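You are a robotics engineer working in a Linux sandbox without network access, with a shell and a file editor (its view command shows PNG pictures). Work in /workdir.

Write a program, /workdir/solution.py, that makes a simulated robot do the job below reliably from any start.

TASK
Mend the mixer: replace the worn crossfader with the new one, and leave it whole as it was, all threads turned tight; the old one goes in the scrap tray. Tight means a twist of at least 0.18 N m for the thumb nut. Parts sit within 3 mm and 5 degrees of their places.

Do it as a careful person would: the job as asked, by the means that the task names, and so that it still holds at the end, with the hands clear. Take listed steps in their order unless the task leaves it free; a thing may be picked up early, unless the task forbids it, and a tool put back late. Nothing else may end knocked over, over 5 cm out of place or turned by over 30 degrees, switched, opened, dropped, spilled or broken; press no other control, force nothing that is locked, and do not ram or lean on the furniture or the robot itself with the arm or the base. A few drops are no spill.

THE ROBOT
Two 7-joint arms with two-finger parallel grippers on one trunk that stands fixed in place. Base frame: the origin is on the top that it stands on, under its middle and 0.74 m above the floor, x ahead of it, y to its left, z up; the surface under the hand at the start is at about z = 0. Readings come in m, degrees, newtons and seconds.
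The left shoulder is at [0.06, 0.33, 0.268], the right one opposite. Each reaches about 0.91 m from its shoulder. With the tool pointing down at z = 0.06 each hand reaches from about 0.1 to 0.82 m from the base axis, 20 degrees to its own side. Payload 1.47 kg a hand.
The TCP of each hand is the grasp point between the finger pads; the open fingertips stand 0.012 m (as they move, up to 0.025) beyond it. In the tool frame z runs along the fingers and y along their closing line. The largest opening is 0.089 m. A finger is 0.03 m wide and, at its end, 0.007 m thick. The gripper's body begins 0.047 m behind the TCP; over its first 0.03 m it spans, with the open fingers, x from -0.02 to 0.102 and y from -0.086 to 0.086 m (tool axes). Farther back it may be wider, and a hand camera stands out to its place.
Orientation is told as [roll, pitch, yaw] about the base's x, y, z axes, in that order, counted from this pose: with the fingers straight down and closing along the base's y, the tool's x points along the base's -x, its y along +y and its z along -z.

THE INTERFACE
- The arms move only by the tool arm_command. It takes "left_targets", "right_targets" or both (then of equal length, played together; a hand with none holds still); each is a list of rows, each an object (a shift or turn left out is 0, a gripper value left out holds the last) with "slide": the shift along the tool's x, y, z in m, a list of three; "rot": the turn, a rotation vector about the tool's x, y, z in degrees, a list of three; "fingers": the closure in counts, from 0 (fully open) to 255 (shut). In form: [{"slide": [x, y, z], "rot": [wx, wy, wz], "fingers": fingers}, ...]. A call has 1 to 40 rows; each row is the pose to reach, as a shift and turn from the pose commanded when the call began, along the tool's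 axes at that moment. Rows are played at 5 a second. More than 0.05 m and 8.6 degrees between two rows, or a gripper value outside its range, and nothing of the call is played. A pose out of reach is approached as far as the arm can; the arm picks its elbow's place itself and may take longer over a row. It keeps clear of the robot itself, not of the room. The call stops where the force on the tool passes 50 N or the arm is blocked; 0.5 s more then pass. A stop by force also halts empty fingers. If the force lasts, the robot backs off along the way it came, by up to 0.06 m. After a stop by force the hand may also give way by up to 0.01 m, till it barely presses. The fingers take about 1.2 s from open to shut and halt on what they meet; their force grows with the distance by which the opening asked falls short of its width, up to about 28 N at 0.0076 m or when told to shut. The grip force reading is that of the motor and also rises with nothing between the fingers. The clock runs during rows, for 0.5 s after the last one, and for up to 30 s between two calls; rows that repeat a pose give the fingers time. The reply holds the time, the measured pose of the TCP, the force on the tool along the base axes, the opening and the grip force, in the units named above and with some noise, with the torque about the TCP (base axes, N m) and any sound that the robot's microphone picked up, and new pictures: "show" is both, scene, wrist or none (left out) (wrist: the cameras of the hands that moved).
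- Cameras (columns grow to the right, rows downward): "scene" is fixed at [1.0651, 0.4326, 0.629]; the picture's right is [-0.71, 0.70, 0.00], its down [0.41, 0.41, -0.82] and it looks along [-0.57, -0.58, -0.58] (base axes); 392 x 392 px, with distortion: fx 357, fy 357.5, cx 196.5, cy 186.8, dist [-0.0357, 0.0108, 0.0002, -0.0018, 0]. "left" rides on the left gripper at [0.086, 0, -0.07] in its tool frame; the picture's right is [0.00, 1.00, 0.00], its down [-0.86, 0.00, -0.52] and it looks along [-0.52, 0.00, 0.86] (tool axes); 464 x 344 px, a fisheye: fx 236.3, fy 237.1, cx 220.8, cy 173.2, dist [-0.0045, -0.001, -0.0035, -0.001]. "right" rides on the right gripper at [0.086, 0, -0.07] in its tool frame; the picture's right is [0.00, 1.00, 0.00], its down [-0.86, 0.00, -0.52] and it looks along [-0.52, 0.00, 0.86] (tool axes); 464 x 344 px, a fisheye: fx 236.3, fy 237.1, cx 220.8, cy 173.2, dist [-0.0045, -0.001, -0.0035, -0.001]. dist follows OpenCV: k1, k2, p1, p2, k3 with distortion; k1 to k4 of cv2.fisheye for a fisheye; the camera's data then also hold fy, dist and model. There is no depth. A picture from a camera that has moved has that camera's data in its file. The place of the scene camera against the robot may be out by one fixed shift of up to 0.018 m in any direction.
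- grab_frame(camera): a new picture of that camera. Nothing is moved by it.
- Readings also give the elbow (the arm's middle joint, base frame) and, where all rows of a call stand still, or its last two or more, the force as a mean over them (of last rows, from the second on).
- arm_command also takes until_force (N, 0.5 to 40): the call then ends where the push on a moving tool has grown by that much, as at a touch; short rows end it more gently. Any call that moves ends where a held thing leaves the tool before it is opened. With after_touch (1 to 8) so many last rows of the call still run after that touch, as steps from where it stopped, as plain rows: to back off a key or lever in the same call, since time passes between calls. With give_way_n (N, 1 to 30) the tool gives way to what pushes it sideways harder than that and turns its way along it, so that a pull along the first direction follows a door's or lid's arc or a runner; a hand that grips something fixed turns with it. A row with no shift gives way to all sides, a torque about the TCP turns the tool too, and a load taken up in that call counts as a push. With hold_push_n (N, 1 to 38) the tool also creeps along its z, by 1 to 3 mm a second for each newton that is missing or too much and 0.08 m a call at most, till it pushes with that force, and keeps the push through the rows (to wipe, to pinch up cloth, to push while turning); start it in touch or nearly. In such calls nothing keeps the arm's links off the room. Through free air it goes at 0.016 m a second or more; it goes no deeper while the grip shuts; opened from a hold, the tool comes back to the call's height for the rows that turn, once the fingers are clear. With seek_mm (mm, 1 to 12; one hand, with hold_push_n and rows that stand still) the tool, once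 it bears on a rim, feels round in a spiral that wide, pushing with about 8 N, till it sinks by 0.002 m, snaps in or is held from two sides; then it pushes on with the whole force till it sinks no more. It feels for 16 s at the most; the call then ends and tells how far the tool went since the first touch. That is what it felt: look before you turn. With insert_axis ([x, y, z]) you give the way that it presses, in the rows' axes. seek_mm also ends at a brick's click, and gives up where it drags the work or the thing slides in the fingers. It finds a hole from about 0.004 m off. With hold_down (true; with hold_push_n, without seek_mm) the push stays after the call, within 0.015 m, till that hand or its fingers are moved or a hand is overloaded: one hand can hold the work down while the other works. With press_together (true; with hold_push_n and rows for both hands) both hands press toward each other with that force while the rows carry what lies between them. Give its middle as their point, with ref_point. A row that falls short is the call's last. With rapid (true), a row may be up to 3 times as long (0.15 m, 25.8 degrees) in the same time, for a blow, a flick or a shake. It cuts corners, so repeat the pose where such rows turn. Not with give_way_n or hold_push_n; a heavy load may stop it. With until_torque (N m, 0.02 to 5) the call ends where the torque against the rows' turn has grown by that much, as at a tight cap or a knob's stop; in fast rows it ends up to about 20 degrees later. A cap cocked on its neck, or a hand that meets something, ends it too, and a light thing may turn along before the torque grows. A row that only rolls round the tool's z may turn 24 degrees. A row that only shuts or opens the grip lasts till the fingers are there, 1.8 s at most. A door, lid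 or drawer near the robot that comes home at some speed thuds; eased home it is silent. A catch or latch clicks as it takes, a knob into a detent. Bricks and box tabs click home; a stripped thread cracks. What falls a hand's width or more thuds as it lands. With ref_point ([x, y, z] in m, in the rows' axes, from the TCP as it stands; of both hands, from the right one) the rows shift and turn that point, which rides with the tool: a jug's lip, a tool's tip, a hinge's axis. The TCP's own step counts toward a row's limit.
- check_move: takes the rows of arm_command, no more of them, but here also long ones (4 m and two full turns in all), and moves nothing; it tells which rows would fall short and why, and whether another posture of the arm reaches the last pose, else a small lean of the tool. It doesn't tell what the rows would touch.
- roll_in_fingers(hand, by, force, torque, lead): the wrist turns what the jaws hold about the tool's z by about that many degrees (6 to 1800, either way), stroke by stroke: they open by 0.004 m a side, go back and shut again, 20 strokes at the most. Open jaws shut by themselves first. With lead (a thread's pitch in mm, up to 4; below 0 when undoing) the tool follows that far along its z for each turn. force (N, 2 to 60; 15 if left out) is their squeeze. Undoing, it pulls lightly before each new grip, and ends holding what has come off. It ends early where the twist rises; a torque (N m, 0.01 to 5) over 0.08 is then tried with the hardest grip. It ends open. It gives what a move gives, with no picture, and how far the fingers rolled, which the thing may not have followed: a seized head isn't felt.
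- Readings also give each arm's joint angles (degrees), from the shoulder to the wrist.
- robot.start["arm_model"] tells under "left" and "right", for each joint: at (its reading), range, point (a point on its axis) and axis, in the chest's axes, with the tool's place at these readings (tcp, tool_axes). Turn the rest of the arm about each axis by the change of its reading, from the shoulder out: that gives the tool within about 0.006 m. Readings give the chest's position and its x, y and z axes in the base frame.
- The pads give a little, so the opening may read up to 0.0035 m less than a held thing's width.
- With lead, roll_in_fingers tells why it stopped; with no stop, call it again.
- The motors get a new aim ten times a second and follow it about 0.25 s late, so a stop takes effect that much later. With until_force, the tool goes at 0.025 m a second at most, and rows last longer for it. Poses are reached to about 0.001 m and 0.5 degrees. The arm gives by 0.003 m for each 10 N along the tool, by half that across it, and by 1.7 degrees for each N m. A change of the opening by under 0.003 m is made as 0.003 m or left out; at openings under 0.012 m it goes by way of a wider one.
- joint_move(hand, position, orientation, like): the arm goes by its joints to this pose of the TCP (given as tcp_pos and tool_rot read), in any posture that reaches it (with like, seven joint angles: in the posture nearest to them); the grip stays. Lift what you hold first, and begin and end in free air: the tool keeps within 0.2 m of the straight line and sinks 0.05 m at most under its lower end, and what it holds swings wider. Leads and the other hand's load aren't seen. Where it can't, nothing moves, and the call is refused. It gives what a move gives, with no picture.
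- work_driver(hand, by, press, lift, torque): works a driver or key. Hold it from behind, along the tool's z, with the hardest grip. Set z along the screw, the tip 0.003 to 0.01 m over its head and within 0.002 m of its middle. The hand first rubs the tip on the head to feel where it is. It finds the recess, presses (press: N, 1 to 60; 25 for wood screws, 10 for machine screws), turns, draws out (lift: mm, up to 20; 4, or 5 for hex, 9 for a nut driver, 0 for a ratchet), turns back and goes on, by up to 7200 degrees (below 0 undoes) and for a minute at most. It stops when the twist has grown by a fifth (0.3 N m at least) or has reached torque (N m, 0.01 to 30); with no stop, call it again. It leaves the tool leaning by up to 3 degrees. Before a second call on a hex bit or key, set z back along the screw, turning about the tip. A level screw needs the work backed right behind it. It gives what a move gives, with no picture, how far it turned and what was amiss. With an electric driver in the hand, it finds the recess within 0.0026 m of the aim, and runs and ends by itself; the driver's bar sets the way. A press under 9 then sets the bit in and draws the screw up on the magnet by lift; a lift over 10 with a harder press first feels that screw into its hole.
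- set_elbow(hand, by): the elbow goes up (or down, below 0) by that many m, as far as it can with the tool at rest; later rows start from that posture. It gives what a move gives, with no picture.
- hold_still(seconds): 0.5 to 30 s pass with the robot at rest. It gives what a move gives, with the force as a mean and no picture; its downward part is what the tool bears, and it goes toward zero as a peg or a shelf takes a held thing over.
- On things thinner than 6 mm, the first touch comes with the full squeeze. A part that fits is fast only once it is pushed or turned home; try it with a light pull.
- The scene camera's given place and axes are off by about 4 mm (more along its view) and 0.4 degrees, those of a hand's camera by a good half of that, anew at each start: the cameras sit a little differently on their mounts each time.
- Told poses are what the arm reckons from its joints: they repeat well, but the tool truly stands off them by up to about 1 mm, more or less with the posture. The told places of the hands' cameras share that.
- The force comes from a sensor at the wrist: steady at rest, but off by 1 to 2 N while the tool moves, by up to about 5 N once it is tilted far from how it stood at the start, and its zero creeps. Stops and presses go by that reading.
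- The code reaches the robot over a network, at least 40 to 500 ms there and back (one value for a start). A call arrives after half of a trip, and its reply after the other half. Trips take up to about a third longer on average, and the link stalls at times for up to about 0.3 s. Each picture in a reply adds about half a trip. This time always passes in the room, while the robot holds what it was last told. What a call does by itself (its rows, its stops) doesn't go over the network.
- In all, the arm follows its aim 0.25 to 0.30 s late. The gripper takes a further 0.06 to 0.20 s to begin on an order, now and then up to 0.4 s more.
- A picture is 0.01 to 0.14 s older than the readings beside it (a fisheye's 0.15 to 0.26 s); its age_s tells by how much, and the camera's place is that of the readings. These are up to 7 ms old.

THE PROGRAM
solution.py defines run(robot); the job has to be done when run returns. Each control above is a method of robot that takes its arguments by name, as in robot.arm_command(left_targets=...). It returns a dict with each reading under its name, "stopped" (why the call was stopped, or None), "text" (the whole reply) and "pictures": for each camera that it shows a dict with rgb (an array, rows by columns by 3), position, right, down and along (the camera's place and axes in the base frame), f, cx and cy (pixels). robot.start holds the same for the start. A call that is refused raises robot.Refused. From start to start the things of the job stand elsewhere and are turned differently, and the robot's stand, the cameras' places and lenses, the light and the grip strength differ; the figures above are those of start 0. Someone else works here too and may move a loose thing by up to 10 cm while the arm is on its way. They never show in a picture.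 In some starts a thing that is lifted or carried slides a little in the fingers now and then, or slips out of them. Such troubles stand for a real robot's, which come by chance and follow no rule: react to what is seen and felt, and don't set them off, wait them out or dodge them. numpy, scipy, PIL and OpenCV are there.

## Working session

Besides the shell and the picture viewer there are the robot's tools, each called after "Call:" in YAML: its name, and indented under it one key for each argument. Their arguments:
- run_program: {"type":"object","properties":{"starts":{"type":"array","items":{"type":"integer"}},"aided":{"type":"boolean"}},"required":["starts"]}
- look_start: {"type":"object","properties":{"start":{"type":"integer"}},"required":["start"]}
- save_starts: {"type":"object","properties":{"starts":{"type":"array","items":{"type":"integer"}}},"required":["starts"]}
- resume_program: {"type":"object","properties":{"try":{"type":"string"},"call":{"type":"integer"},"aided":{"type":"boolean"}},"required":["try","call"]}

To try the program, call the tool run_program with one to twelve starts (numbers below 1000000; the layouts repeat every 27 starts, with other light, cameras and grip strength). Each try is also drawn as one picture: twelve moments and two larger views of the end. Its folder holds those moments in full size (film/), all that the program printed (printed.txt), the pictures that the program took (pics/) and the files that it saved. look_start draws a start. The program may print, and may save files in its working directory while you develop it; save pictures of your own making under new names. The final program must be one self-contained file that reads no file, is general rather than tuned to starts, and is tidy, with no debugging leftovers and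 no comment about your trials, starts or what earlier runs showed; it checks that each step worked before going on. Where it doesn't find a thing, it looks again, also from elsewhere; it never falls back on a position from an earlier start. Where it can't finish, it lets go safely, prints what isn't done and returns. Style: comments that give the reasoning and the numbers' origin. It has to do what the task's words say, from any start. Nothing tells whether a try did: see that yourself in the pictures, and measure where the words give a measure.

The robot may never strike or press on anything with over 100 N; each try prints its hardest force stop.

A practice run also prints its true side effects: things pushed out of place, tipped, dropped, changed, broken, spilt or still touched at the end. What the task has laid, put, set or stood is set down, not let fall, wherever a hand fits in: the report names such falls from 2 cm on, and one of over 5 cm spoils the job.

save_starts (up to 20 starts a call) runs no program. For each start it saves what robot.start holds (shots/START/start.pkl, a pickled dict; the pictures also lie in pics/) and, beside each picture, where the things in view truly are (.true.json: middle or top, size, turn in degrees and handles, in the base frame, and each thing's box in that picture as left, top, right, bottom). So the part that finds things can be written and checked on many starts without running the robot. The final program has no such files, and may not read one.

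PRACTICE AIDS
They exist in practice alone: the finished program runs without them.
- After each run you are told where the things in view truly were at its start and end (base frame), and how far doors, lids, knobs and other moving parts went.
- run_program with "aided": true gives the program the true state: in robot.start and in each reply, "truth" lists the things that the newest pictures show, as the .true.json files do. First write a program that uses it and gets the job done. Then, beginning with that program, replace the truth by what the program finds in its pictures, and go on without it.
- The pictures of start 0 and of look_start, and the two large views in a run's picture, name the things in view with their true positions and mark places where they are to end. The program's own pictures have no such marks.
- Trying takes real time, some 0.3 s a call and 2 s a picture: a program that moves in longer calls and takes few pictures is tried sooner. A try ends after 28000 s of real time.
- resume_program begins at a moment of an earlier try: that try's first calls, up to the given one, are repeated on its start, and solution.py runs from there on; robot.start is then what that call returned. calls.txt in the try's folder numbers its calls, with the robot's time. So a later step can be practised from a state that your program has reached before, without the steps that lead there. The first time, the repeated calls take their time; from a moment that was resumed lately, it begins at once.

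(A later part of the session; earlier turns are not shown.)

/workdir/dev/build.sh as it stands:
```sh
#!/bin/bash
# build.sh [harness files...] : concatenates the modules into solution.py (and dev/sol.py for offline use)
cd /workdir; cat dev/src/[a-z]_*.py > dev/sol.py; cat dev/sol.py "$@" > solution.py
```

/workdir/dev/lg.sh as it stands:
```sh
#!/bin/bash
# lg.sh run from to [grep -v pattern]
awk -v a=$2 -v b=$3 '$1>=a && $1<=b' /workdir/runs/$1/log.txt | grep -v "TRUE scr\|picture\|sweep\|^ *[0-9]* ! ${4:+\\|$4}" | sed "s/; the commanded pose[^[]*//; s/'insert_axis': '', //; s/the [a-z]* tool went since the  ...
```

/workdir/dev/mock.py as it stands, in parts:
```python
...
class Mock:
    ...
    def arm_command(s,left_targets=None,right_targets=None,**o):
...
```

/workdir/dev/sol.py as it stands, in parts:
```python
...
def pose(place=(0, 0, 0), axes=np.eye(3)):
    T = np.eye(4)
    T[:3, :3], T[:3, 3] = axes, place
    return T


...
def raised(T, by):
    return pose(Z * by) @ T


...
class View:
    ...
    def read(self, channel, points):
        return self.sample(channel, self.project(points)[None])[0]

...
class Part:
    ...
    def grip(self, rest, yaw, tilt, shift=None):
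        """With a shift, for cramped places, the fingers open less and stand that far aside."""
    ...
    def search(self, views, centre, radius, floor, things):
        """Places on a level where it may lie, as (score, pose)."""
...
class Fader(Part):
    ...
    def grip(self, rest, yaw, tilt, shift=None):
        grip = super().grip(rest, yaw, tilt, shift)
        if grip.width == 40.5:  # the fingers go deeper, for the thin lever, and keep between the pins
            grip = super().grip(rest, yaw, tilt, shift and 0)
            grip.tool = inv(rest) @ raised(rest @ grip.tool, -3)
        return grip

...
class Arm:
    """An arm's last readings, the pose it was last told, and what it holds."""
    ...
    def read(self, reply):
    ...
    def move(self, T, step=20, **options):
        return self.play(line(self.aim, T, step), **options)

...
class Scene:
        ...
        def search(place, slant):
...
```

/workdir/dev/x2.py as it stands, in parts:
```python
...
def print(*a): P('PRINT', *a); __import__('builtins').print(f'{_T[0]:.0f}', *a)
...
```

```bash
cd /workdir; dev/lg.sh 033_start214 1340 1460 | head -90
```

```text
1340 #538 l 34r (147.9 -17.8 103.4) (-0 0 -134) F(-0.6 2.0 0.7) Tz -0.05 w24.8 j7 116 {'until_torque': 0.1} row 5: the torque grew by the amount asked
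1341 #539 l 2r (147.9 -17.8 103.4) (-0 0 -138) F(-1.9 -0.2 -0.7) Tz 0.13 w24.8 j7 113 
1342 #540 l 2r (147.9 -17.9 103.4) (-0 0 -142) F(-2.4 0.9 -0.7) Tz 0.14 w24.8 j7 109 
1343 #541 l 2r (148.0 -17.8 103.4) (-0 0 -146) F(-1.9 1.0 -0.7) Tz 0.12 w24.8 j7 105 
1345 #542 l 2r (148.1 -17.7 103.4) (-0 0 -150) F(0.2 0.1 -0.8) Tz 0.24 w24.8 j7 101 
1346 #543 l 2r (148.0 -17.9 103.4) (-0 0 -154) F(-0.2 0.8 -0.7) Tz 0.23 w24.8 j7 98 
1347 #544 l 2r (148.3 -18.0 103.4) (-0 0 -158) F(0.0 0.0 -0.8) Tz 0.36 w24.8 j7 94 
1349 #545 l 1r (148.3 -18.0 103.4) (-0 0 -158) F(0.5 0.1 -0.7) Tz -0.01 w39.2 j7 93 
1350 #546 l 3r (148.3 -18.4 133.3) (-0 0 -158) F(0.6 0.1 -0.7) Tz 0.00 w39.2 j7 92 
1350 > screw_on thumb nut
1350 > start_nut thumb nut
1350 > fetch thumb nut function
1350 > find thumb nut right (182.4 -533.2 31.3) yaw -72.3 up (-0.28 0.00 -0.96)
1354 #547 l 10r (214.6 85.7 379.8) (0 -0 -163) F(0.4 0.1 -1.0) Tz -0.01 w39.2 j7 72 EL428 
1357 #548 l 9r (412.5 395.8 380.4) (0 0 -176) F(0.5 0.0 -0.5) Tz -0.01 w39.2 j7 16 EL448 
1358 #549 l set_elbow (412.8 395.6 380.1) (0 0 -176) F(0.6 0.0 -0.7) Tz -0.01 w39.2 j7 5 {'by': (0.02418856255284584)} 
1360 #550 l 3r (479.2 499.9 380.5) (0 -0 -180) F(0.6 -0.1 -0.8) Tz -0.01 w39.2 j7 -19 
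1363 #551 r 10r (173.9 -509.0 379.9) (0 -16 108) F(0.6 -0.6 0.5) Tz -0.03 w31.8 j7 25 
1364 #552 r set_elbow (174.3 -509.1 379.8) (0 -16 108) F(0.1 -0.5 0.7) Tz -0.05 w31.8 j7 23 {'by': (0.006142736009602572)} 
1367 #553 r 7r (174.0 -509.2 91.0) (0 -16 108) F(0.0 -0.7 0.8) Tz -0.06 w31.8 j7 18 
1367 view 46 right
1367 recognise thumb nut 1 starts 1.17 (181.5 -529.8 7.5) yaw 45.9
1367 TRUE thumb nut (148 -18 82) -140.0 0
1367 TRUE thumb nut (181 -531 8) 152.0 0
1367 > grasp right grip(w25 (-0.0 -3.5 23.8) z(0.00 0.28 -0.96)) thumb nut
1369 #555 r 6r (191.2 -540.0 63.5) (0 -16 136) F(0.1 -0.5 0.1) Tz -0.06 w31.8 j7 -3 
1370 #556 r 1r (191.0 -540.1 63.6) (0 -16 136) F(0.4 -0.9 0.4) Tz -0.05 w38.9 j7 -3 
1373 #557 r 7r (184.4 -534.1 31.3) (0 -16 136) F(1.1 -0.7 1.0) Tz -0.03 w38.9 j7 -4 {'until_force': 6} 
1374 #558 r 1r (184.3 -533.9 31.2) (0 -16 136) F(0.6 -0.6 0.7) Tz -0.04 w24.8 j7 -4 
1374 grasped grip(w25 (-0.0 -4.9 23.7) z(0.00 0.28 -0.96))
1376 #559 r 3r (183.9 -533.5 56.5) (0 -16 136) F(0.3 -0.4 0.0) Tz -0.05 w24.8 j7 -3 
1376 > offer right (76.0 -92.0 82.5) yaw -20.0
1381 #560 r 10r (306.0 -538.1 209.2) (-6 -21 123) F(-0.1 -1.1 -0.3) Tz -0.07 w24.8 j7 12 
1384 #561 r 10r (392.3 -524.4 357.6) (-7 -16 150) F(0.2 -0.7 -0.4) Tz -0.05 w24.8 j7 -2 
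1387 #562 r 10r (365.1 -320.7 525.7) (14 8 -135) F(0.0 -0.3 0.0) Tz -0.05 w24.8 j7 -42 
1390 #563 r 10r (337.2 -116.6 693.4) (27 -39 -72) F(0.4 0.3 0.4) Tz -0.10 w24.8 j7 -82 
1393 #564 r 10r (276.9 -120.0 509.0) (16 -8 -53) F(0.0 -0.4 0.4) Tz -0.03 w24.8 j7 -93 
1394 #565 r set_elbow (277.1 -119.7 509.1) (16 -8 -53) F(-0.4 -0.4 0.0) Tz -0.04 w24.8 j7 -89 {'by': (0.008287184846759487)} 
1396 #566 r 10r (230.4 -106.4 373.0) (9 -2 -47) F(0.2 -0.3 0.5) Tz -0.05 w0.0 j7 -90 EL-417 row 7: the held thing left the tool[('heard', 'thud')]
1396 > recover
1396 PRINT Trying again: the thumb nut slipped from the fingers
1396 > screw_on thumb nut
1396 > start_nut thumb nut
1396 > fetch thumb nut function
1396 > find thumb nut right (235.8 -102.2 106.3) yaw 13.6 up (-0.28 0.00 -0.96)
1398 #567 r set_elbow (230.5 -106.4 373.0) (9 -2 -47) F(-0.2 -0.4 0.6) Tz -0.04 w0.0 j7 -88 EL-427 {'by': (0.00627965410872713)} 
1401 #568 r 10r (216.7 -107.3 372.8) (-6 -6 -126) F(-0.1 -0.4 0.3) Tz -0.04 w0.0 j7 -20 
1402 #569 r set_elbow (217.0 -107.2 372.8) (-6 -5 -126) F(0.4 -0.1 0.4) Tz -0.04 w0.0 j7 -13 {'by': (0.012418715501124212)} 
1405 #570 r 10r (210.4 -108.4 207.3) (0 -16 -166) F(0.2 -0.4 1.0) Tz -0.05 w0.0 j7 20 
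1407 #571 r set_elbow (210.5 -108.4 207.4) (0 -16 -166) F(0.1 0.0 1.1) Tz -0.03 w0.0 j7 22 {'by': (0.00757477020837348)} 
1408 #572 r 1r (209.7 -108.8 166.2) (0 -16 -166) F(0.4 0.1 1.0) Tz -0.03 w0.0 j7 22 
1409 #573 r 1r (209.9 -108.7 166.3) (0 -16 -166) F(0.8 0.5 1.1) Tz -0.02 w35.9 j7 22 
1409 view 47 right
1409 recognise thumb nut 0 starts 0.00 None
1409 TRUE thumb nut (148 -18 82) -140.0 0
1409 TRUE thumb nut (267 70 17) 167.0 90
1409 recognise thumb nut 0 starts 0.00 None
1409 TRUE thumb nut (148 -18 82) -140.0 0
1409 TRUE thumb nut (267 70 17) 167.0 90
1413 #575 r 8r (304.0 -85.9 318.7) (0 -16 -166) F(0.3 -0.5 0.7) Tz -0.06 w35.9 j7 22 
1413 view 48 right
1418 #577 r 10r (415.6 -348.4 380.7) (1 -6 -175) F(0.3 0.0 0.8) Tz -0.03 w35.9 j7 -5 
1420 #578 r 4r (480.3 -499.8 380.2) (0 -0 180) F(0.1 -0.2 0.6) Tz -0.04 w35.9 j7 -21 
1424 #579 l 10r (285.4 141.2 380.7) (0 -13 -169) F(0.3 -0.2 -0.8) Tz -0.01 w39.2 j7 44 
1426 #580 l 10r (245.0 69.8 97.8) (-0 -16 -166) F(0.1 -0.3 -1.2) Tz -0.01 w39.2 j7 45 
1426 view 49 left
1426 recognise thumb nut 0 starts 0.00 None
1426 TRUE thumb nut (148 -18 82) -140.0 0
1426 TRUE thumb nut (267 70 17) 167.0 90
1426 recognise thumb nut 0 starts 0.00 None
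1426 TRUE thumb nut (148 -18 82) -140.0 0
1426 TRUE thumb nut (267 70 17) 167.0 90
1426 recognise thumb nut 24 starts 0.81 (266.0 71.2 16.4) yaw 163.3 up (0.00 1.00 0.00)
1426 TRUE thumb nut (148 -18 82) -140.0 0
1426 TRUE thumb nut (267 70 17) 167.0 90
1426 recognise thumb nut 24 starts 0.00 None
1426 TRUE thumb nut (148 -18 82) -140.0 0
1426 TRUE thumb nut (267 70 17) 167.0 90
1432 #582 l 10r (298.9 84.0 121.9) (0 -11 -105) F(-0.1 -0.3 -0.8) Tz 0.00 w39.2 j7 99 
1434 #583 l 5r (331.7 92.7 121.5) (0 -16 -66) F(0.1 -0.3 -0.5) Tz -0.01 w39.2 j7 129 
1434 view 50 left
1434 recognise thumb nut 0 starts 0.00 None
1434 TRUE thumb nut (148 -18 82) -140.0 0
1434 TRUE thumb nut (267 70 17) 167.0 90
1434 recognise thumb nut 24 starts 0.80 (267.4 68.2 16.4) yaw -12.1 up (-0.00 -1.00 -0.00)
1434 TRUE thumb nut (148 -18 82) -140.0 0
1434 TRUE thumb nut (267 70 17) 167.0 90
1434 recognise thumb nut 24 starts 0.00 None
1434 TRUE thumb nut (148 -18 82) -140.0 0
1434 TRUE thumb nut (267 70 17) 167.0 90
```

View /workdir/runs/033_start214/film.png

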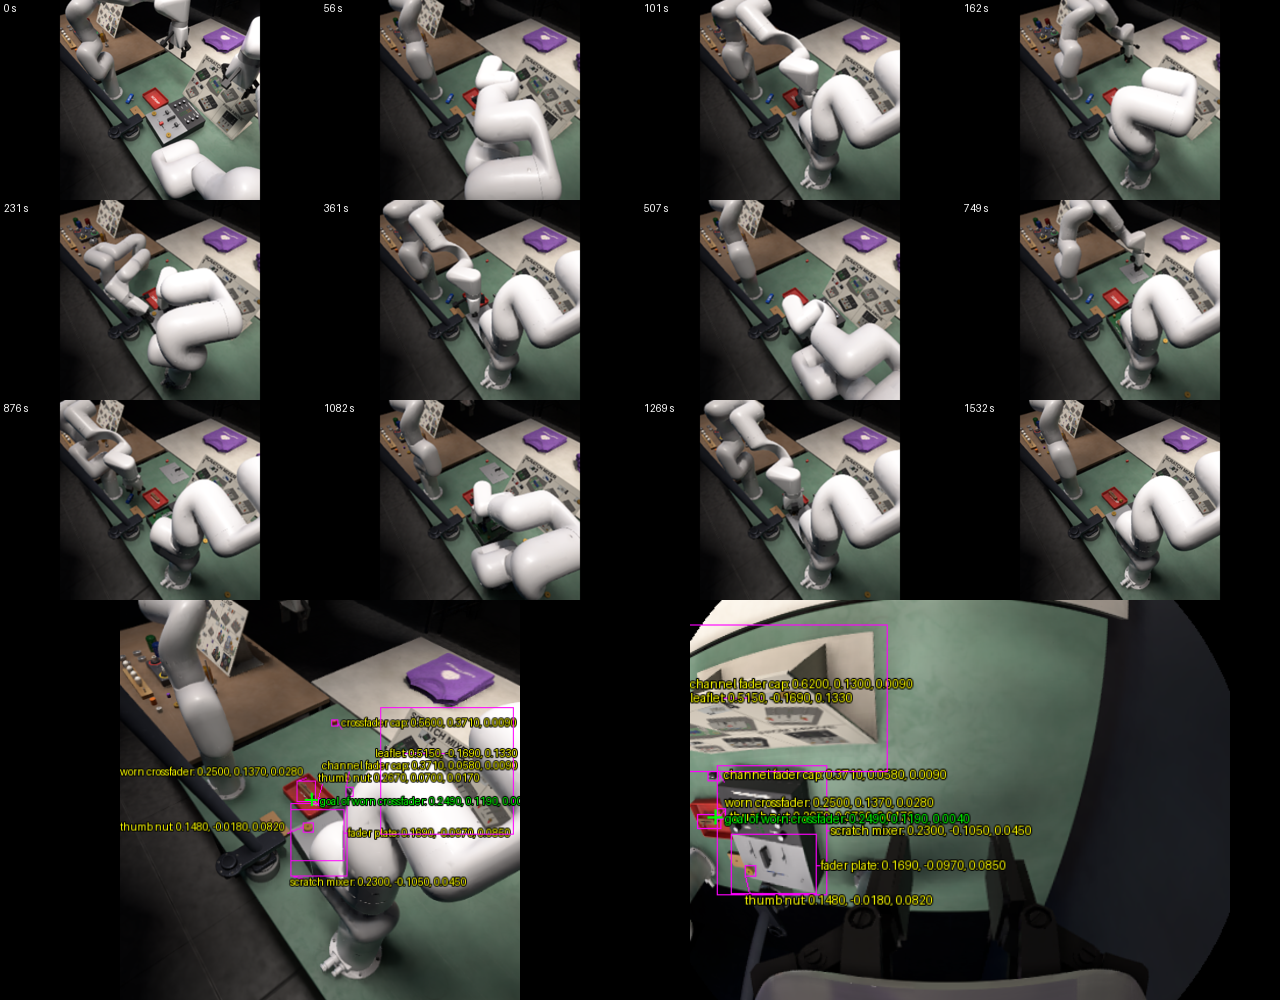

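```bash
cd /workdir; dev/lg.sh 033_start220 100 124 | head -40; echo ...; dev/lg.sh 033_start220 1240 1300 | head -60
```

```text
 100 #51 r 2r (645.7 11.2 99.1) (-21 0 161) F(-4.6 -2.6 19.2) Tz 0.08 w0.0 j7 38 
 101 #52 r 1r (645.6 11.1 99.0) (-21 0 161) F(-5.2 -2.4 22.2) Tz 0.06 w0.0 j7 38 
 102 #53 r 1r (645.5 11.1 99.0) (-21 0 161) F(-3.7 -1.3 22.5) Tz 0.07 w0.0 j7 38 
 103 #54 r 1r (645.5 11.1 99.1) (-21 0 161) F(-2.8 -1.7 22.6) Tz 0.08 w0.0 j7 38 
 104 #55 r 1r (645.4 11.0 99.1) (-21 0 161) F(-1.7 -0.7 22.9) Tz 0.06 w0.0 j7 38 
 106 #56 l 1r (695.1 100.0 185.7) (0 8 119) F(0.6 0.0 0.2) Tz -0.01 w36.0 j7 -47 
 108 #57 l 4r (732.5 105.3 141.6) (0 8 119) F(0.5 -0.1 0.3) Tz 0.00 w36.0 j7 -48 
 108 #58 l 1r (732.3 105.4 141.4) (0 8 119) F(0.3 -0.2 0.3) Tz 0.00 w36.0 j7 -48 
 109 #59 l 1r (732.7 103.7 141.9) (0 8 118) F(0.4 0.1 0.3) Tz -0.01 w36.0 j7 -48 
 110 #60 l 1r (732.8 103.7 142.0) (0 8 118) F(0.4 -0.1 0.3) Tz -0.01 w36.0 j7 -48 
 111 #61 l 1r (732.8 104.8 142.3) (-0 8 119) F(0.5 -0.1 0.5) Tz 0.00 w36.0 j7 -48 
 111 view 13 left
 111 mixer (656.8 55.8 0.0) yaw 118.6 share 0.65 n 99 
 111 > grasp left grip(w22 (-0.0 -1.9 21.6) z(0.00 0.14 -0.99)) crossfader cap
 112 #63 l 1r (732.9 104.6 141.7) (-0 8 119) F(0.2 0.0 0.1) Tz 0.00 w36.0 j7 -48 
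 114 #64 l 7r (734.8 101.0 108.4) (-0 8 119) F(0.1 -0.1 0.5) Tz 0.01 w36.0 j7 -48 {'until_force': 6} 
 116 #65 l 1r (735.3 101.5 108.2) (-0 8 119) F(2.0 0.5 0.4) Tz -0.05 w22.0 j7 -48 
 116 grasped grip(w22 (-0.0 -2.5 21.7) z(0.00 0.14 -0.99))
 117 #66 l 2r (735.4 101.4 108.3) (0 8 119) F(0.7 1.5 -6.8) Tz -0.08 w22.0 j7 -48 
 118 #67 l 2r (735.4 101.4 108.3) (0 8 119) F(3.4 0.6 -14.9) Tz -0.03 w22.0 j7 -48 
 119 #68 l 2r (735.4 101.3 108.3) (0 8 119) F(6.8 -1.4 -19.8) Tz 0.07 w22.0 j7 -48 
 121 #69 l 2r (736.3 101.7 123.1) (-0 8 119) F(0.4 0.0 0.2) Tz -0.01 w22.0 j7 -48 [('heard', 'pop')]
 123 #70 l 3r (736.3 100.9 153.3) (-0 8 119) F(0.6 0.3 -0.1) Tz -0.01 w22.0 j7 -47 
 123 > park left
 123 parking left crossfader cap grip(w22 (-0.0 -2.5 21.7) z(0.00 0.14 -0.99)) (680.0 440.0 8.5) yaw -151.2 cpu 0.8
 123 > set_down left (680.0 440.0 8.5) yaw -151.2
...
1240 #575 l 15r (700.3 165.8 103.9) (-0 -0 -61) F(0.5 -0.2 0.0) Tz 0.01 w24.8 j7 125 
1248 #576 l 34r (701.3 168.6 103.2) (0 0 29) F(0.8 -0.7 -0.5) Tz 0.01 w24.8 j7 -125 {'until_torque': 0.1} 
1253 #577 l 15r (700.4 166.4 102.7) (-0 0 -61) F(-0.1 0.1 -0.7) Tz -0.01 w24.8 j7 125 
1254 #578 l 34r (700.0 166.3 102.7) (-0 0 -74) F(0.5 0.7 -0.9) Tz -0.17 w24.8 j7 113 {'until_torque': 0.1} row 4: the torque grew by the amount asked
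1255 #579 l 2r (700.0 166.2 102.7) (-0 0 -77) F(-2.3 1.2 -0.1) Tz 0.22 w24.8 j7 110 
1256 #580 l 2r (700.0 166.0 102.7) (-0 0 -81) F(-2.4 1.5 -0.1) Tz 0.23 w24.8 j7 107 
1257 #581 l 2r (699.8 165.9 102.5) (-0 0 -85) F(-3.7 1.5 0.4) Tz 0.31 w24.8 j7 103 
1259 #582 l 1r (700.3 165.2 102.6) (0 -0 -86) F(0.2 0.6 -0.7) Tz 0.00 w39.2 j7 102 
1260 #583 l 3r (699.7 165.2 132.3) (0 -0 -85) F(0.3 0.3 -1.0) Tz 0.00 w39.2 j7 103 
1260 > push_on channel fader cap
1260 > fetch channel fader cap function
1260 > find channel fader cap left (570.1 410.0 28.3) yaw 28.6 up (0.00 0.00 -1.00)
1263 #584 l 10r (545.9 396.4 104.1) (0 -0 -151) F(-0.3 0.5 -0.4) Tz 0.01 w39.2 j7 18 
1264 #585 l 1r (546.0 397.3 75.7) (-0 -0 -151) F(0.2 0.6 -0.4) Tz 0.00 w39.2 j7 17 
1264 view 34 left
1264 recognise channel fader cap 1 starts 1.12 (570.4 410.9 8.5) yaw 119.1
1264 TRUE channel fader cap (522 379 9) 89.0 0
1264 TRUE channel fader cap (602 471 9) 127.0 0
1264 > grasp left grip(w22 (0.0 0.0 19.8) z(0.00 0.00 -1.00)) channel fader cap
1266 #587 l 1r (545.6 397.0 75.5) (-0 -0 -151) F(-0.1 0.4 -0.7) Tz 0.00 w36.0 j7 17 
1267 #588 l 3r (568.2 409.1 62.1) (-0 -0 -150) F(0.1 0.3 -0.9) Tz 0.01 w36.0 j7 16 
1269 #589 l 7r (568.1 409.4 27.6) (-0 -0 -150) F(0.3 0.4 -0.7) Tz 0.01 w36.0 j7 14 {'until_force': 6} 
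1270 #590 l 1r (568.1 409.4 27.7) (-0 -0 -150) F(0.1 0.3 -1.0) Tz 0.01 w0.0 j7 14 
1270 > recover
1272 #591 l 1r (568.1 409.4 27.7) (-0 -0 -150) F(0.3 0.5 -0.9) Tz 0.01 w14.0 j7 14 
1273 #592 l 3r (565.4 408.2 57.4) (0 0 -150) F(0.3 0.3 -0.8) Tz 0.00 w14.0 j7 16 
1273 PRINT Trying again: the fingers did not close on the channel fader cap
1273 > push_on channel fader cap
1273 > fetch channel fader cap function
1273 > find channel fader cap left (570.4 410.9 28.3) yaw 29.1 up (0.00 0.00 -1.00)
1275 #593 l 3r (549.0 398.2 75.3) (-0 0 -151) F(0.1 0.5 -0.7) Tz 0.01 w14.0 j7 17 
1276 #594 l 1r (549.2 398.2 75.5) (0 0 -151) F(0.3 0.4 -0.7) Tz 0.01 w36.0 j7 17 
1276 view 35 left
1276 recognise channel fader cap 1 starts 0.00 None
1276 TRUE channel fader cap (522 379 9) 89.0 0
1276 TRUE channel fader cap (609 485 9) 128.0 0
1276 recognise channel fader cap 1 starts 0.00 None
1276 TRUE channel fader cap (522 379 9) 89.0 0
1276 TRUE channel fader cap (609 485 9) 128.0 0
1279 #596 l 6r (581.6 416.5 239.6) (0 -0 -151) F(0.5 0.1 -0.5) Tz 0.00 w36.0 j7 18 
1280 #597 l 1r (614.1 434.0 239.9) (0 -0 -151) F(0.6 0.7 -0.3) Tz 0.00 w36.0 j7 15 
1280 view 36 left
1283 #599 l 6r (605.1 483.5 135.9) (0 -0 -151) F(0.3 0.4 -0.8) Tz 0.00 w36.0 j7 8 
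1284 #600 l 2r (605.3 483.4 67.4) (0 0 -151) F(0.8 -0.4 -0.6) Tz 0.00 w36.0 j7 7 
1284 view 37 left
1284 recognise channel fader cap 1 starts 0.00 None
1284 TRUE channel fader cap (522 379 9) 89.0 0
1284 TRUE channel fader cap (609 485 9) 128.0 0
1284 recognise channel fader cap 1 starts 0.00 None
1284 TRUE channel fader cap (522 379 9) 89.0 0
1284 TRUE channel fader cap (609 485 9) 128.0 0
1284 recognise channel fader cap 24 starts 1.01 (608.2 483.7 8.5) yaw 128.7
1284 TRUE channel fader cap (522 379 9) 89.0 0
1284 TRUE channel fader cap (609 485 9) 128.0 0
1284 recognise channel fader cap 24 starts 0.55 (614.5 484.0 11.0) yaw -137.7 up (1.00 0.00 -0.00)
1284 TRUE channel fader cap (522 379 9) 89.0 0
1284 TRUE channel fader cap (609 485 9) 128.0 0
1288 #602 l 5r (608.5 482.4 67.3) (0 -0 -113) F(0.5 0.4 -0.9) Tz 0.00 w36.0 j7 41 
1290 #603 l 6r (612.0 479.2 66.8) (-0 0 -66) F(0.3 0.2 -1.0) Tz 0.00 w36.0 j7 84 
1291 #604 l set_elbow (612.0 478.7 66.7) (-0 0 -66) F(0.3 0.4 -1.0) Tz 0.00 w36.0 j7 89 {'by': (0.011269601619217837)} 
```

```bash
cd /workdir; for s in 032_start212 031_start203; do ls runs/$s/pics | grep png | tr '\n' ' '; echo; done; cat runs/032_start212/pics/010_left.json | head -c 900
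```

```text
000_left.png 000_right.png 000_scene.png 010_left.png 012_right.png 013_scene.png 019_left.png 022_left.png 026_left.png 035_right.png 038_right.png 042_right.png 052_left.png 080_left.png 108_left.png 131_left.png 151_left.png 174_left.png 216_left.png 255_left.png 262_left.png 277_left.png 300_left.png 316_left.png 328_right.png 331_right.png 338_right.png 341_right.png 371_left.png 379_left.png 381_left.png 390_left.png 401_left.png 411_left.png 444_left.png 451_left.png 484_left.png 492_left.png 499_left.png 506_left.png 514_left.png 521_left.png 
000_left.png 000_right.png 000_scene.png 010_left.png 012_right.png 013_scene.png 019_left.png 021_left.png 024_left.png 032_right.png 036_right.png 039_right.png 048_left.png 075_left.png 097_left.png 117_left.png 137_left.png 161_left.png 204_left.png 243_left.png 250_left.png 266_left.png 286_left.png 302_left.png 314_right.png 317_right.png 328_right.png 331_right.png 344_right.png 367_left.png 377_left.png 381_left.png 390_left.png 400_left.png 409_left.png 441_left.png 449_left.png 479_left.png 487_left.png 516_left.png 524_left.png 533_left.png 541_left.png 
{"position": [0.6228, 0.3503, 0.4774], "right": [-0.1711, -0.9852, -0.0029], "down": [-0.9729, 0.1685, 0.1587], "along": [-0.1559, 0.03, -0.9873], "f": 236.3, "cx": 220.8, "cy": 173.2, "fy": 237.1, "dist": [-0.0045, -0.001, -0.0035, -0.001], "model": "fisheye", "age_s": 0.221}
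```

```bash
cd /workdir; ls runs/032_start220/pics | grep png | tr '\n' ' '; echo; sed -n 40,135p runs/032_start220/calls.txt | awk '{printf "%s:%s%s ", $1,$2,($4=="arm_command"?"":"["$4"]")}'; cat > /tmp/peek.py <<'EOF'
def run(robot):
    s = robot.start
    for h in ('left', 'right'):
        print(h, s[h + '_tcp_pos'], s[h + '_tool_rot'], 'F', s[h + '_wrist_force'], 'T', s[h + '_ft_torque'], 'w', s[h + '_gripper_width'], s[h + '_finger_force'])
    print(s.get('heard'), s.get('stopped'))
EOF
```

```text
000_left.png 000_right.png 000_scene.png 012_left.png 014_right.png 015_scene.png 023_left.png 026_left.png 028_left.png 035_right.png 039_right.png 044_right.png 052_left.png 076_left.png 108_left.png 129_left.png 160_left.png 180_left.png 210_left.png 213_left.png 231_left.png 255_left.png 274_left.png 297_left.png 321_left.png 410_left.png 451_left.png 457_left.png 475_left.png 495_left.png 532_right.png 540_right.png 545_right.png 576_left.png 584_left.png 586_left.png 595_left.png 606_left.png 620_left.png 626_left.png 641_left.png 644_left.png 664_left.png 674_left.png 694_left.png 703_left.png 721_left.png 725_left.png 741_left.png 812_left.png 820_left.png 852_left.png 861_left.png 871_left.png 881_left.png 911_left.png 921_left.png 
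40:83.8 41:83.9[grab_frame] 42:89.0 43:91.8 44:94.4 45:95.5[set_elbow] 46:96.6 47:99.5 48:100.8 49:101.8 50:103.0 51:103.8 52:104.7 53:105.5 54:106.4 55:107.2 56:109.7 57:111.2 58:112.0 59:112.9 60:113.0[grab_frame] 61:114.0 62:116.1 63:117.6 64:118.6 65:119.7 66:120.7 67:121.8 68:122.8 69:123.9 70:125.0 71:126.5 72:127.6 73:128.6 74:129.7 75:130.8 76:131.8 77:132.9 78:135.6 79:137.2 80:138.6 81:139.9 82:141.3 83:143.2 84:145.9 85:149.3 86:153.3 87:153.4[grab_frame] 88:158.7 89:161.3 90:162.3 91:165.4 92:166.4 93:167.5 94:168.6 95:169.4 96:170.3 97:171.2 98:172.0 99:172.9 100:173.8 101:175.8 102:177.3 103:178.1 104:179.0 105:179.1[grab_frame] 106:180.1 107:182.2 108:183.4 109:184.5 110:185.7 111:186.8 112:187.9 113:189.0 114:190.1 115:191.6 116:192.7 117:193.8 118:194.8 119:195.9 120:196.9 121:198.0 122:199.1 123:202.2 124:204.2 125:205.5 126:206.8 127:208.0 128:210.7 129:214.2 130:217.0 131:220.2 132:220.3[grab_frame] 133:225.7 134:228.4 135:229.4 
```

```bash
cd /workdir; cp /tmp/peek.py solution.py
```

```text
(no output)
```

Call:
resume_program:
  try: "032_start220"
  call: 70
  aided: true

```text
start 220: the program ran to its end; ended at 125 s after 0 calls; force stops 0; side effects: cf mixer is still touched; cf cross cap is still touched; picture: runs/034_start220/film.png
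truly, at the start (base frame, m): scratch mixer middle [0.658, 0.056, 0.045], turned 119.0 degrees; fader plate middle [0.712, 0.085, 0.085], turned 119.0 degrees; new crossfader middle [0.558, -0.146, 0.009], turned 18.0 degrees; thumb nut middle [0.775, 0.033, 0.082], turned 119.0 degrees; thumb nut middle [0.702, 0.167, 0.082], turned 119.0 degrees; channel fader cap middle [0.702, 0.028, 0.086], turned 119.0 degrees; channel fader cap middle [0.658, 0.109, 0.086], turned 119.0 degrees; crossfader cap middle [0.737, 0.099, 0.086], turned 119.0 degrees; scrap top [0.55, -0.31, 0.004], turned 90.0 degrees; leaflet middle [0.288, -0.024, 0.133], turned 83.0 degrees; scrap tray middle [0.55, -0.31, 0.015], turned 90.0 degrees
truly, at the end (base frame, m): scratch mixer middle [0.658, 0.056, 0.045], turned 119.0 degrees; fader plate middle [0.712, 0.085, 0.085], turned 119.0 degrees; new crossfader middle [0.558, -0.146, 0.009], turned 18.0 degrees; thumb nut middle [0.775, 0.033, 0.082], turned 119.0 degrees; thumb nut middle [0.702, 0.167, 0.082], turned 119.0 degrees; channel fader cap middle [0.702, 0.028, 0.086], turned 119.0 degrees; channel fader cap middle [0.658, 0.109, 0.086], turned 119.0 degrees; crossfader cap middle [0.737, 0.099, 0.086], turned 119.0 degrees; worn crossfader middle [0.737, 0.099, 0.063], turned 119.0 degrees; scrap top [0.55, -0.31, 0.004], turned 90.0 degrees; packing block middle [0.7, -0.29, 0.007], turned 90.0 degrees; scrap tray middle [0.55, -0.31, 0.015], turned 90.0 degrees; leaflet middle [0.288, -0.024, 0.133], turned 83.0 degrees
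left [0.7357, 0.1013, 0.1088] [1.0, 6.9, 118.8] F [5.6, -1.5, -19.5] T [-0.1, -0.24, 0.02] w 0.022 27.9
right [0.6452, 0.0121, 0.0991] [-21.5, 0.5, 160.8] F [-0.4, 0.2, 23.4] T [0.29, 0.3, -0.01] w 0.0 22.0
None None
```

Call:
resume_program:
  try: "032_start220"
  call: 77
  aided: true

```text
start 220: the program ran to its end; ended at 133 s after 0 calls; force stops 0; side effects: cf mixer is still touched; cf cross cap is still touched; picture: runs/035_start220/film.png
truly, at the start (base frame, m): scratch mixer middle [0.658, 0.056, 0.045], turned 119.0 degrees; fader plate middle [0.712, 0.085, 0.085], turned 119.0 degrees; new crossfader middle [0.558, -0.146, 0.009], turned 18.0 degrees; thumb nut middle [0.775, 0.033, 0.082], turned 119.0 degrees; thumb nut middle [0.702, 0.167, 0.082], turned 119.0 degrees; channel fader cap middle [0.702, 0.028, 0.086], turned 119.0 degrees; channel fader cap middle [0.658, 0.109, 0.086], turned 119.0 degrees; crossfader cap middle [0.737, 0.099, 0.086], turned 119.0 degrees; scrap top [0.55, -0.31, 0.004], turned 90.0 degrees; leaflet middle [0.288, -0.024, 0.133], turned 83.0 degrees; scrap tray middle [0.55, -0.31, 0.015], turned 90.0 degrees
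truly, at the end (base frame, m): scratch mixer middle [0.657, 0.056, 0.048], turned 119.0 degrees; fader plate middle [0.71, 0.085, 0.089], turned 119.0 degrees; new crossfader middle [0.558, -0.146, 0.009], turned 18.0 degrees; thumb nut middle [0.773, 0.033, 0.087], turned 119.0 degrees; thumb nut middle [0.7, 0.166, 0.087], turned 119.0 degrees; channel fader cap middle [0.701, 0.028, 0.089], turned 119.0 degrees; channel fader cap middle [0.656, 0.108, 0.089], turned 119.0 degrees; crossfader cap middle [0.735, 0.099, 0.091], turned 119.0 degrees; worn crossfader middle [0.735, 0.099, 0.068], turned 119.0 degrees; scrap top [0.55, -0.31, 0.004], turned 90.0 degrees; packing block middle [0.7, -0.29, 0.007], turned 90.0 degrees; scrap tray middle [0.55, -0.31, 0.015], turned 90.0 degrees; leaflet middle [0.288, -0.024, 0.133], turned 83.0 degrees
left [0.7342, 0.1011, 0.1143] [2.0, 5.6, 119.1] F [2.4, -0.9, -17.7] T [0.01, -0.27, 0.11] w 0.0224 27.9
right [0.6453, 0.0122, 0.1013] [-21.6, 0.6, 160.7] F [-1.0, -0.3, 3.3] T [0.12, -0.04, 0.01] w 0.0 22.1
None None
```

```bash
cd /workdir; cp dev/bak/final_a.py solution.py
```

```text
(no output)
```

```bash
cd /workdir; cp /tmp/peek.py solution.py; echo "    print(s.get('text'))" >> solution.py
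```

```text
(no output)
```

Call:
resume_program:
  try: "032_start220"
  call: 71

```text
start 220: the program ran to its end; ended at 127 s after 0 calls; force stops 0; side effects: cf mixer is still touched; cf cross cap is still touched; picture: runs/036_start220/film.png
truly, at the start (base frame, m): scratch mixer middle [0.658, 0.056, 0.045], turned 119.0 degrees; fader plate middle [0.712, 0.085, 0.085], turned 119.0 degrees; new crossfader middle [0.558, -0.146, 0.009], turned 18.0 degrees; thumb nut middle [0.775, 0.033, 0.082], turned 119.0 degrees; thumb nut middle [0.702, 0.167, 0.082], turned 119.0 degrees; channel fader cap middle [0.702, 0.028, 0.086], turned 119.0 degrees; channel fader cap middle [0.658, 0.109, 0.086], turned 119.0 degrees; crossfader cap middle [0.737, 0.099, 0.086], turned 119.0 degrees; scrap top [0.55, -0.31, 0.004], turned 90.0 degrees; leaflet middle [0.288, -0.024, 0.133], turned 83.0 degrees; scrap tray middle [0.55, -0.31, 0.015], turned 90.0 degrees
truly, at the end (base frame, m): scratch mixer middle [0.658, 0.056, 0.045], turned 119.0 degrees; fader plate middle [0.712, 0.085, 0.085], turned 119.0 degrees; new crossfader middle [0.558, -0.146, 0.009], turned 18.0 degrees; thumb nut middle [0.775, 0.033, 0.082], turned 119.0 degrees; thumb nut middle [0.703, 0.166, 0.082], turned 119.0 degrees; channel fader cap middle [0.703, 0.028, 0.086], turned 119.0 degrees; channel fader cap middle [0.659, 0.108, 0.086], turned 119.0 degrees; crossfader cap middle [0.737, 0.099, 0.086], turned 119.0 degrees; worn crossfader middle [0.737, 0.099, 0.063], turned 119.0 degrees; scrap top [0.55, -0.31, 0.004], turned 90.0 degrees; packing block middle [0.7, -0.29, 0.007], turned 90.0 degrees; scrap tray middle [0.55, -0.31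, 0.015], turned 90.0 degrees; leaflet middle [0.288, -0.024, 0.133], turned 83.0 degrees
left [0.7365, 0.1009, 0.1089] [1.3, 6.8, 118.7] F [-3.0, 1.1, 0.1] T [0.01, 0.02, -0.05] w 0.022 27.9
right [0.6452, 0.0115, 0.0991] [-21.6, 0.2, 160.7] F [0.4, -0.3, -0.2] T [0.06, 0.05, 0.03] w 0.0 22.1
None stopped in row 2 (left hand): the arm was blocked; the commanded pose is now the measured one
time: 126.5
left_tcp_pos: [0.7365, 0.1009, 0.1089]
left_tool_rot: [1.3, 6.8, 118.7]
left_wrist_force: [-3.0, 1.1, 0.1]
left_ft_torque: [0.01, 0.02, -0.05]
left_gripper_width: 0.022
left_finger_force: 27.9
left_joint angles: [16.7, 56.0, 0.7, 53.3, 5.4, 66.9, -46.3]
left_elbow: [0.3209, 0.2509, 0.3888]
right_tcp_pos: [0.6452, 0.0115, 0.0991]
right_tool_rot: [-21.6, 0.2, 160.7]
right_wrist_force: [0.4, -0.3, -0.2]
right_ft_torque: [0.06, 0.05, 0.03]
right_gripper_width: 0.0
right_finger_force: 22.1
right_joint angles: [40.3, 39.7, -17.1, 88.8, 38.7, 42.4, 21.1]
right_elbow: [0.242, -0.196, 0.4611]
left joints allow a turn about the tool's z of: [140.0, -230.0]
chest position: [0.0002, 0.0001, 0.268]
chest axes: [[1.0, 0.0001, -0.0001], [-0.0001, 1.0, 0.0], [0.0001, 0.0, 1.0]]
stops so far: 1
stopped in row 2 (left hand): the arm was blocked; the commanded pose is now the measured one
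```

```bash
cd /workdir; cp dev/bak/final_a.py solution.py; grep -h "blocked" runs/0[23]*/log.txt | cut -c1-230 | head -20; grep -l "blocked" runs/0[23]*/log.txt | wc -l;  ls runs/0[23]*/log.txt | wc -l
```

```text
 794     #291 l 25r (340.2 481.8 380.8) (0 -1 180) F(0.0 0.5 0.3) Tz 0.03 w32.0 j7 9  row 25: the arm was blocked (forearm on something outside); the commanded pose is now the measured one [('the left forearm leant on something, u
 572     #238 l 6r (458.3 330.0 378.8) (5 18 -174) F(0.5 1.0 -1.4) Tz -0.04 w35.9 j7 17  row 6: the arm was blocked (forearm on something outside); the commanded pose is now the measured one [('the left forearm leant on something,
 604     #255 l 6r (452.4 322.9 368.6) (2 17 -180) F(0.9 1.5 -2.3) Tz -0.19 w35.9 j7 16  row 6: the arm was blocked (forearm on something outside); the commanded pose is now the measured one [('the left forearm leant on something,
 639     #272 l 6r (456.8 327.5 377.5) (5 18 -174) F(0.3 1.0 -1.1) Tz -0.03 w35.9 j7 18  row 6: the arm was blocked (forearm on something outside); the commanded pose is now the measured one [('the left forearm leant on something,
 642     #273 l 6r (363.7 364.2 379.0) (0 4 -179) F(0.5 0.6 -0.8) Tz 0.00 w35.9 j7 9  row 6: the arm was blocked (forearm on something outside); the commanded pose is now the measured one [('the left forearm leant on something, up
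 680     #407 l 2r (644.1 429.1 80.9) (-1 -0 114) F(0.4 0.4 -1.0) Tz 0.00 w36.3 j7 -64 EL415  row 2: the arm was blocked (forearm on something outside); the commanded pose is now the measured one [('the left forearm leant on somet
1085     #682 l 2r (575.5 425.0 52.7) (0 0 106) F(0.3 -0.6 -1.2) Tz -0.01 w16.8 j7 -71 EL416  row 2: the arm was blocked (forearm on something outside); the commanded pose is now the measured one [('the left forearm leant on somet
1109     #698 l 2r (581.6 432.5 71.4) (-0 -0 94) F(0.4 -0.4 -1.2) Tz -0.02 w31.3 j7 -85 EL415  row 2: the arm was blocked (forearm on something outside); the commanded pose is now the measured one [('the left forearm leant on some
3
67
```

```bash
cd /workdir; cat > dev/pulls.py <<'EOF'
import re,glob,sys,numpy as np
rows=[]
for f in sorted(glob.glob('/workdir/runs/0[1-9]*/log.txt')):
    L=open(f).read().split('\n'); i=0
    while i<len(L):
        m=re.search(r'> grasp (\w+) grip.* (crossfader cap|channel fader cap|worn crossfader)',L[i])
        if m:
            j=i+1; seq=[]; res=None
            while j<len(L) and j<i+30 and '> ' not in L[j]:
                k=re.search(r'#\d+ [lr] \d+r \(([^)]*)\) \(([^)]*)\) F\(([^)]*)\)',L[j])
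                if k:
                    p=np.array(k[1].split(),float); F=np.array(k[3].split(),float); seq.append((p,F))
                    if 'pop' in L[j]: res='pop'; break
                j+=1
            if res and len(seq)>3:
                p=seq[-2][0]; d=np.hypot(p[0]-60,p[1]-(330 if m[1]=='left' else -330))
                fs=[-s[1][2] for s in seq[:-1] if s[1][2]<-3]
                rows.append((m[2],d,max(fs,default=0),len(fs),f.split('/')[3],[round(x) for x in fs]))
        i+=1
for name in ('crossfader cap','channel fader cap','worn crossfader'):
    r=[x for x in rows if x[0]==name]; print(name,len(r),np.percentile([x[2] for x in r],[0,25,50,75,90,100]))
for x in sorted(rows,key=lambda x:-x[1])[:26]: print(x[0][:9],round(x[1]),x[4],x[5])
print()
for x in sorted(rows,key=lambda x:-x[2])[:14]: print(x[0][:9],round(x[1]),x[4],x[5])
EOF
python3 dev/pulls.py; grep -c "does not come off" runs/0[23]*/printed.txt | grep -v ":0"
```

```text
crossfader cap 80 [ 0.     6.275 12.1   14.575 17.91  20.4  ]
channel fader cap 150 [ 0.     6.925 12.75  14.575 16.11  20.4  ]
worn crossfader 59 [ 0.   11.8  14.3  17.8  19.06 27.9 ]
worn cros 715 016_start31 [14]
crossfade 713 030_start112 [7, 12]
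crossfade 713 033_start220 [7, 15, 20]
crossfade 713 016_start31 []
crossfade 713 029_start85 [5, 10]
crossfade 712 015_start31 []
worn cros 712 033_start220 [5, 10, 14, 18]
worn cros 712 030_start112 [6, 12, 16, 19]
worn cros 711 015_start31 [18]
worn cros 711 029_start85 [5, 11, 15]
worn cros 710 020_start63 [6, 12, 16]
crossfade 709 020_start63 [6, 11, 18]
channel f 708 033_start220 [5, 11, 16]
channel f 708 029_start85 [6, 11]
channel f 708 016_start31 []
channel f 708 030_start112 [4, 11]
channel f 706 015_start31 []
channel f 702 029_start88 [5, 12]
channel f 702 030_start115 [7, 11, 17]
channel f 701 022_start61 [6, 13]
channel f 701 021_start61 [7, 13]
channel f 701 025_start61 [8, 13]
worn cros 693 030_start118 [5, 12]
crossfade 692 016_start37 []
crossfade 692 029_start91 [6]
crossfade 692 020_start37 [6, 13]

worn cros 603 016_start29 [18, 28]
worn cros 637 016_start30 [19, 27, 8, 19]
worn cros 685 021_start73 [6, 12, 17, 21]
worn cros 675 016_start47 [16, 21, 7, 18]
crossfade 672 021_start74 [7, 14, 20]
channel f 623 022_start62 [7, 14, 20]
worn cros 685 022_start73 [6, 13, 17, 20]
crossfade 713 033_start220 [7, 15, 20]
channel f 592 021_start74 [9, 15, 20]
channel f 592 022_start74 [8, 14, 20]
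channel f 623 020_start62 [8, 13, 19]
crossfade 673 025_start74 [7, 13, 19]
worn cros 624 029_start44 [7, 14, 19]
channel f 557 021_start72 [9, 15, 19]
runs/032_start220/printed.txt:3
runs/032_start223/printed.txt:1
```

```bash
cd /workdir; cat > /tmp/t1.py <<'EOF'
def run(robot):
    arm = Arm(robot, 'left')
    def show(tag, st=None): print(tag, np.round(arm.T[:3, 3], 1), 'aimz', round(arm.aim[2, 3], 1), arm.force, arm.joints, arm.heard, st)
    show('start')
    for k in range(12):
        st = arm.move(pose(np.clip(arm.force * (0.2, 0.2, 0), -5, 5) + 2.5 * Z) @ arm.aim, 3); show(k, st)
        if st or 'pop' in arm.heard: break
EOF
dev/build.sh /tmp/t1.py
```

```text
(no output)
```

Call:
resume_program:
  try: "032_start220"
  call: 63

```text
start 220: the program ran to its end; ended at 128 s after 12 calls; force stops 0; side effects: cf mixer is still touched; cf cross cap is still touched; picture: runs/037_start220/film.png
truly, at the start (base frame, m): scratch mixer middle [0.658, 0.056, 0.045], turned 119.0 degrees; fader plate middle [0.712, 0.085, 0.085], turned 119.0 degrees; new crossfader middle [0.558, -0.146, 0.009], turned 18.0 degrees; thumb nut middle [0.775, 0.033, 0.082], turned 119.0 degrees; thumb nut middle [0.702, 0.167, 0.082], turned 119.0 degrees; channel fader cap middle [0.702, 0.028, 0.086], turned 119.0 degrees; channel fader cap middle [0.658, 0.109, 0.086], turned 119.0 degrees; crossfader cap middle [0.737, 0.099, 0.086], turned 119.0 degrees; scrap top [0.55, -0.31, 0.004], turned 90.0 degrees; leaflet middle [0.288, -0.024, 0.133], turned 83.0 degrees; scrap tray middle [0.55, -0.31, 0.015], turned 90.0 degrees
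truly, at the end (base frame, m): scratch mixer middle [0.658, 0.056, 0.045], turned 119.0 degrees; fader plate middle [0.712, 0.085, 0.085], turned 119.0 degrees; new crossfader middle [0.558, -0.146, 0.009], turned 18.0 degrees; thumb nut middle [0.775, 0.033, 0.082], turned 119.0 degrees; thumb nut middle [0.702, 0.167, 0.082], turned 119.0 degrees; channel fader cap middle [0.703, 0.028, 0.086], turned 119.0 degrees; channel fader cap middle [0.658, 0.109, 0.086], turned 119.0 degrees; crossfader cap middle [0.737, 0.099, 0.086], turned 119.0 degrees; worn crossfader middle [0.737, 0.099, 0.063], turned 119.0 degrees; scrap top [0.55, -0.31, 0.004], turned 90.0 degrees; packing block middle [0.7, -0.29, 0.007], turned 90.0 degrees; scrap tray middle [0.55, -0.31, 0.015], turned 90.0 degrees; leaflet middle [0.288, -0.024, 0.133], turned 83.0 degrees
start [735.1 101.4 108.5] aimz 108.5 [2.4 0.4 0. ] [ 16.9  52.7   0.5  59.7   5.9  61.7 -46.9]  None
0 [735.2 101.4 108.5] aimz 111.0 [ 3.4  0.  -2.7] [ 16.8  52.8   0.5  59.5   5.9  61.8 -46.9]  False
1 [735.2 101.4 108.5] aimz 113.5 [ 1.3  1.4 -6.7] [ 16.9  53.    0.5  59.1   5.8  62.2 -46.8]  False
2 [735.3 101.4 108.5] aimz 116.0 [ -1.    1.  -13.6] [ 16.8  53.2   0.5  58.8   5.8  62.5 -46.7]  False
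3 [735.3 101.4 108.6] aimz 118.5 [  0.8  -0.4 -16.1] [ 16.8  53.2   0.5  58.6   5.8  62.6 -46.7]  False
4 [735.3 101.4 108.6] aimz 121.0 [  3.   -1.6 -19. ] [ 16.8  53.3   0.5  58.5   5.8  62.8 -46.7]  False
5 [735.3 101.4 108.6] aimz 123.5 [  4.6  -2.1 -19.6] [ 16.9  53.5   0.5  58.1   5.7  63.  -46.6]  False
6 [735.4 101.4 108.6] aimz 126.0 [  3.9  -1.4 -18.8] [ 16.9  53.8   0.5  57.5   5.7  63.5 -46.5]  False
7 [735.5 101.3 108.6] aimz 128.5 [  0.8  -0.9 -18.4] [ 16.9  54.2   0.5  56.7   5.6  64.2 -46.5]  False
8 [735.6 101.3 108.7] aimz 131.0 [  2.   -1.8 -19. ] [ 16.9  54.4   0.4  56.3   5.6  64.6 -46.3]  False
9 [735.7 101.2 108.5] aimz 133.5 [  1.5  -1.  -18.9] [ 17.   54.8   0.4  55.5   5.5  65.2 -46.1]  False
10 [735.7 101.2 108.5] aimz 136.0 [  3.4  -1.2 -19.1] [ 17.   55.    0.4  55.1   5.4  65.6 -46.1]  False
11 [735.8 101.1 108.5] aimz 138.5 [  1.6   0.1 -17.9] [ 17.   55.4   0.3  54.3   5.3  66.2 -46. ]  False
```

```bash
cd /workdir; cat > /tmp/t1.py <<'EOF'
def run(robot):
    arm = Arm(robot, 'left'); other = Arm(robot, 'right')
    def show(tag, st=None): print(tag, np.round(arm.T[:3, 3], 1), 'aimz', round(arm.aim[2, 3], 1), arm.force, arm.joints[:4], arm.heard, st)
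    start = arm.T
    for up in (15, 22, 30, 40):
        r = robot.arm_command(left_targets=arm.rows([raised(start, up)] * 2)); arm.read(r); arm.aim = raised(start, up)
        show(up, r['stopped']); print('   right', r['right_wrist_force'], [(k, v) for k, v in r.items() if 'press' in k])
        if r['stopped'] or 'pop' in arm.heard: break
        arm.move(start, 10)
EOF
dev/build.sh /tmp/t1.py
```

```text
(no output)
```

Call:
resume_program:
  try: "032_start220"
  call: 63

```text
start 220: the program ran to its end; ended at 121 s after 3 calls; force stops 0; side effects: cf mixer is still touched; cf cross cap is still touched; picture: runs/038_start220/film.png
truly, at the start (base frame, m): scratch mixer middle [0.658, 0.056, 0.045], turned 119.0 degrees; fader plate middle [0.712, 0.085, 0.085], turned 119.0 degrees; new crossfader middle [0.558, -0.146, 0.009], turned 18.0 degrees; thumb nut middle [0.775, 0.033, 0.082], turned 119.0 degrees; thumb nut middle [0.702, 0.167, 0.082], turned 119.0 degrees; channel fader cap middle [0.702, 0.028, 0.086], turned 119.0 degrees; channel fader cap middle [0.658, 0.109, 0.086], turned 119.0 degrees; crossfader cap middle [0.737, 0.099, 0.086], turned 119.0 degrees; scrap top [0.55, -0.31, 0.004], turned 90.0 degrees; leaflet middle [0.288, -0.024, 0.133], turned 83.0 degrees; scrap tray middle [0.55, -0.31, 0.015], turned 90.0 degrees
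truly, at the end (base frame, m): scratch mixer middle [0.657, 0.056, 0.045], turned 119.0 degrees; fader plate middle [0.711, 0.086, 0.085], turned 119.0 degrees; new crossfader middle [0.558, -0.146, 0.009], turned 18.0 degrees; thumb nut middle [0.774, 0.034, 0.082], turned 119.0 degrees; thumb nut middle [0.701, 0.167, 0.082], turned 119.0 degrees; channel fader cap middle [0.702, 0.029, 0.086], turned 119.0 degrees; channel fader cap middle [0.657, 0.109, 0.086], turned 119.0 degrees; crossfader cap middle [0.736, 0.099, 0.108], turned 119.0 degrees; worn crossfader middle [0.736, 0.1, 0.063], turned 119.0 degrees; scrap top [0.55, -0.31, 0.004], turned 90.0 degrees; packing block middle [0.7, -0.29, 0.007], turned 90.0 degrees; scrap tray middle [0.55, -0.31, 0.015], turned 90.0 degrees; leaflet middle [0.288, -0.024, 0.133], turned 83.0 degrees
15 [734.6 101.8 108.6] aimz 123.5 [ 11.7  -2.8 -17.1] [16.9 52.9  0.4 59.3]  None
   right [-0.9, 0.2, 23.6] []
22 [734.8 101.4 130.3] aimz 130.5 [ 0.3  0.  -0.1] [16.7 51.7  0.7 57.9] pop None
   right [-0.8, 0.4, 22.8] []
```

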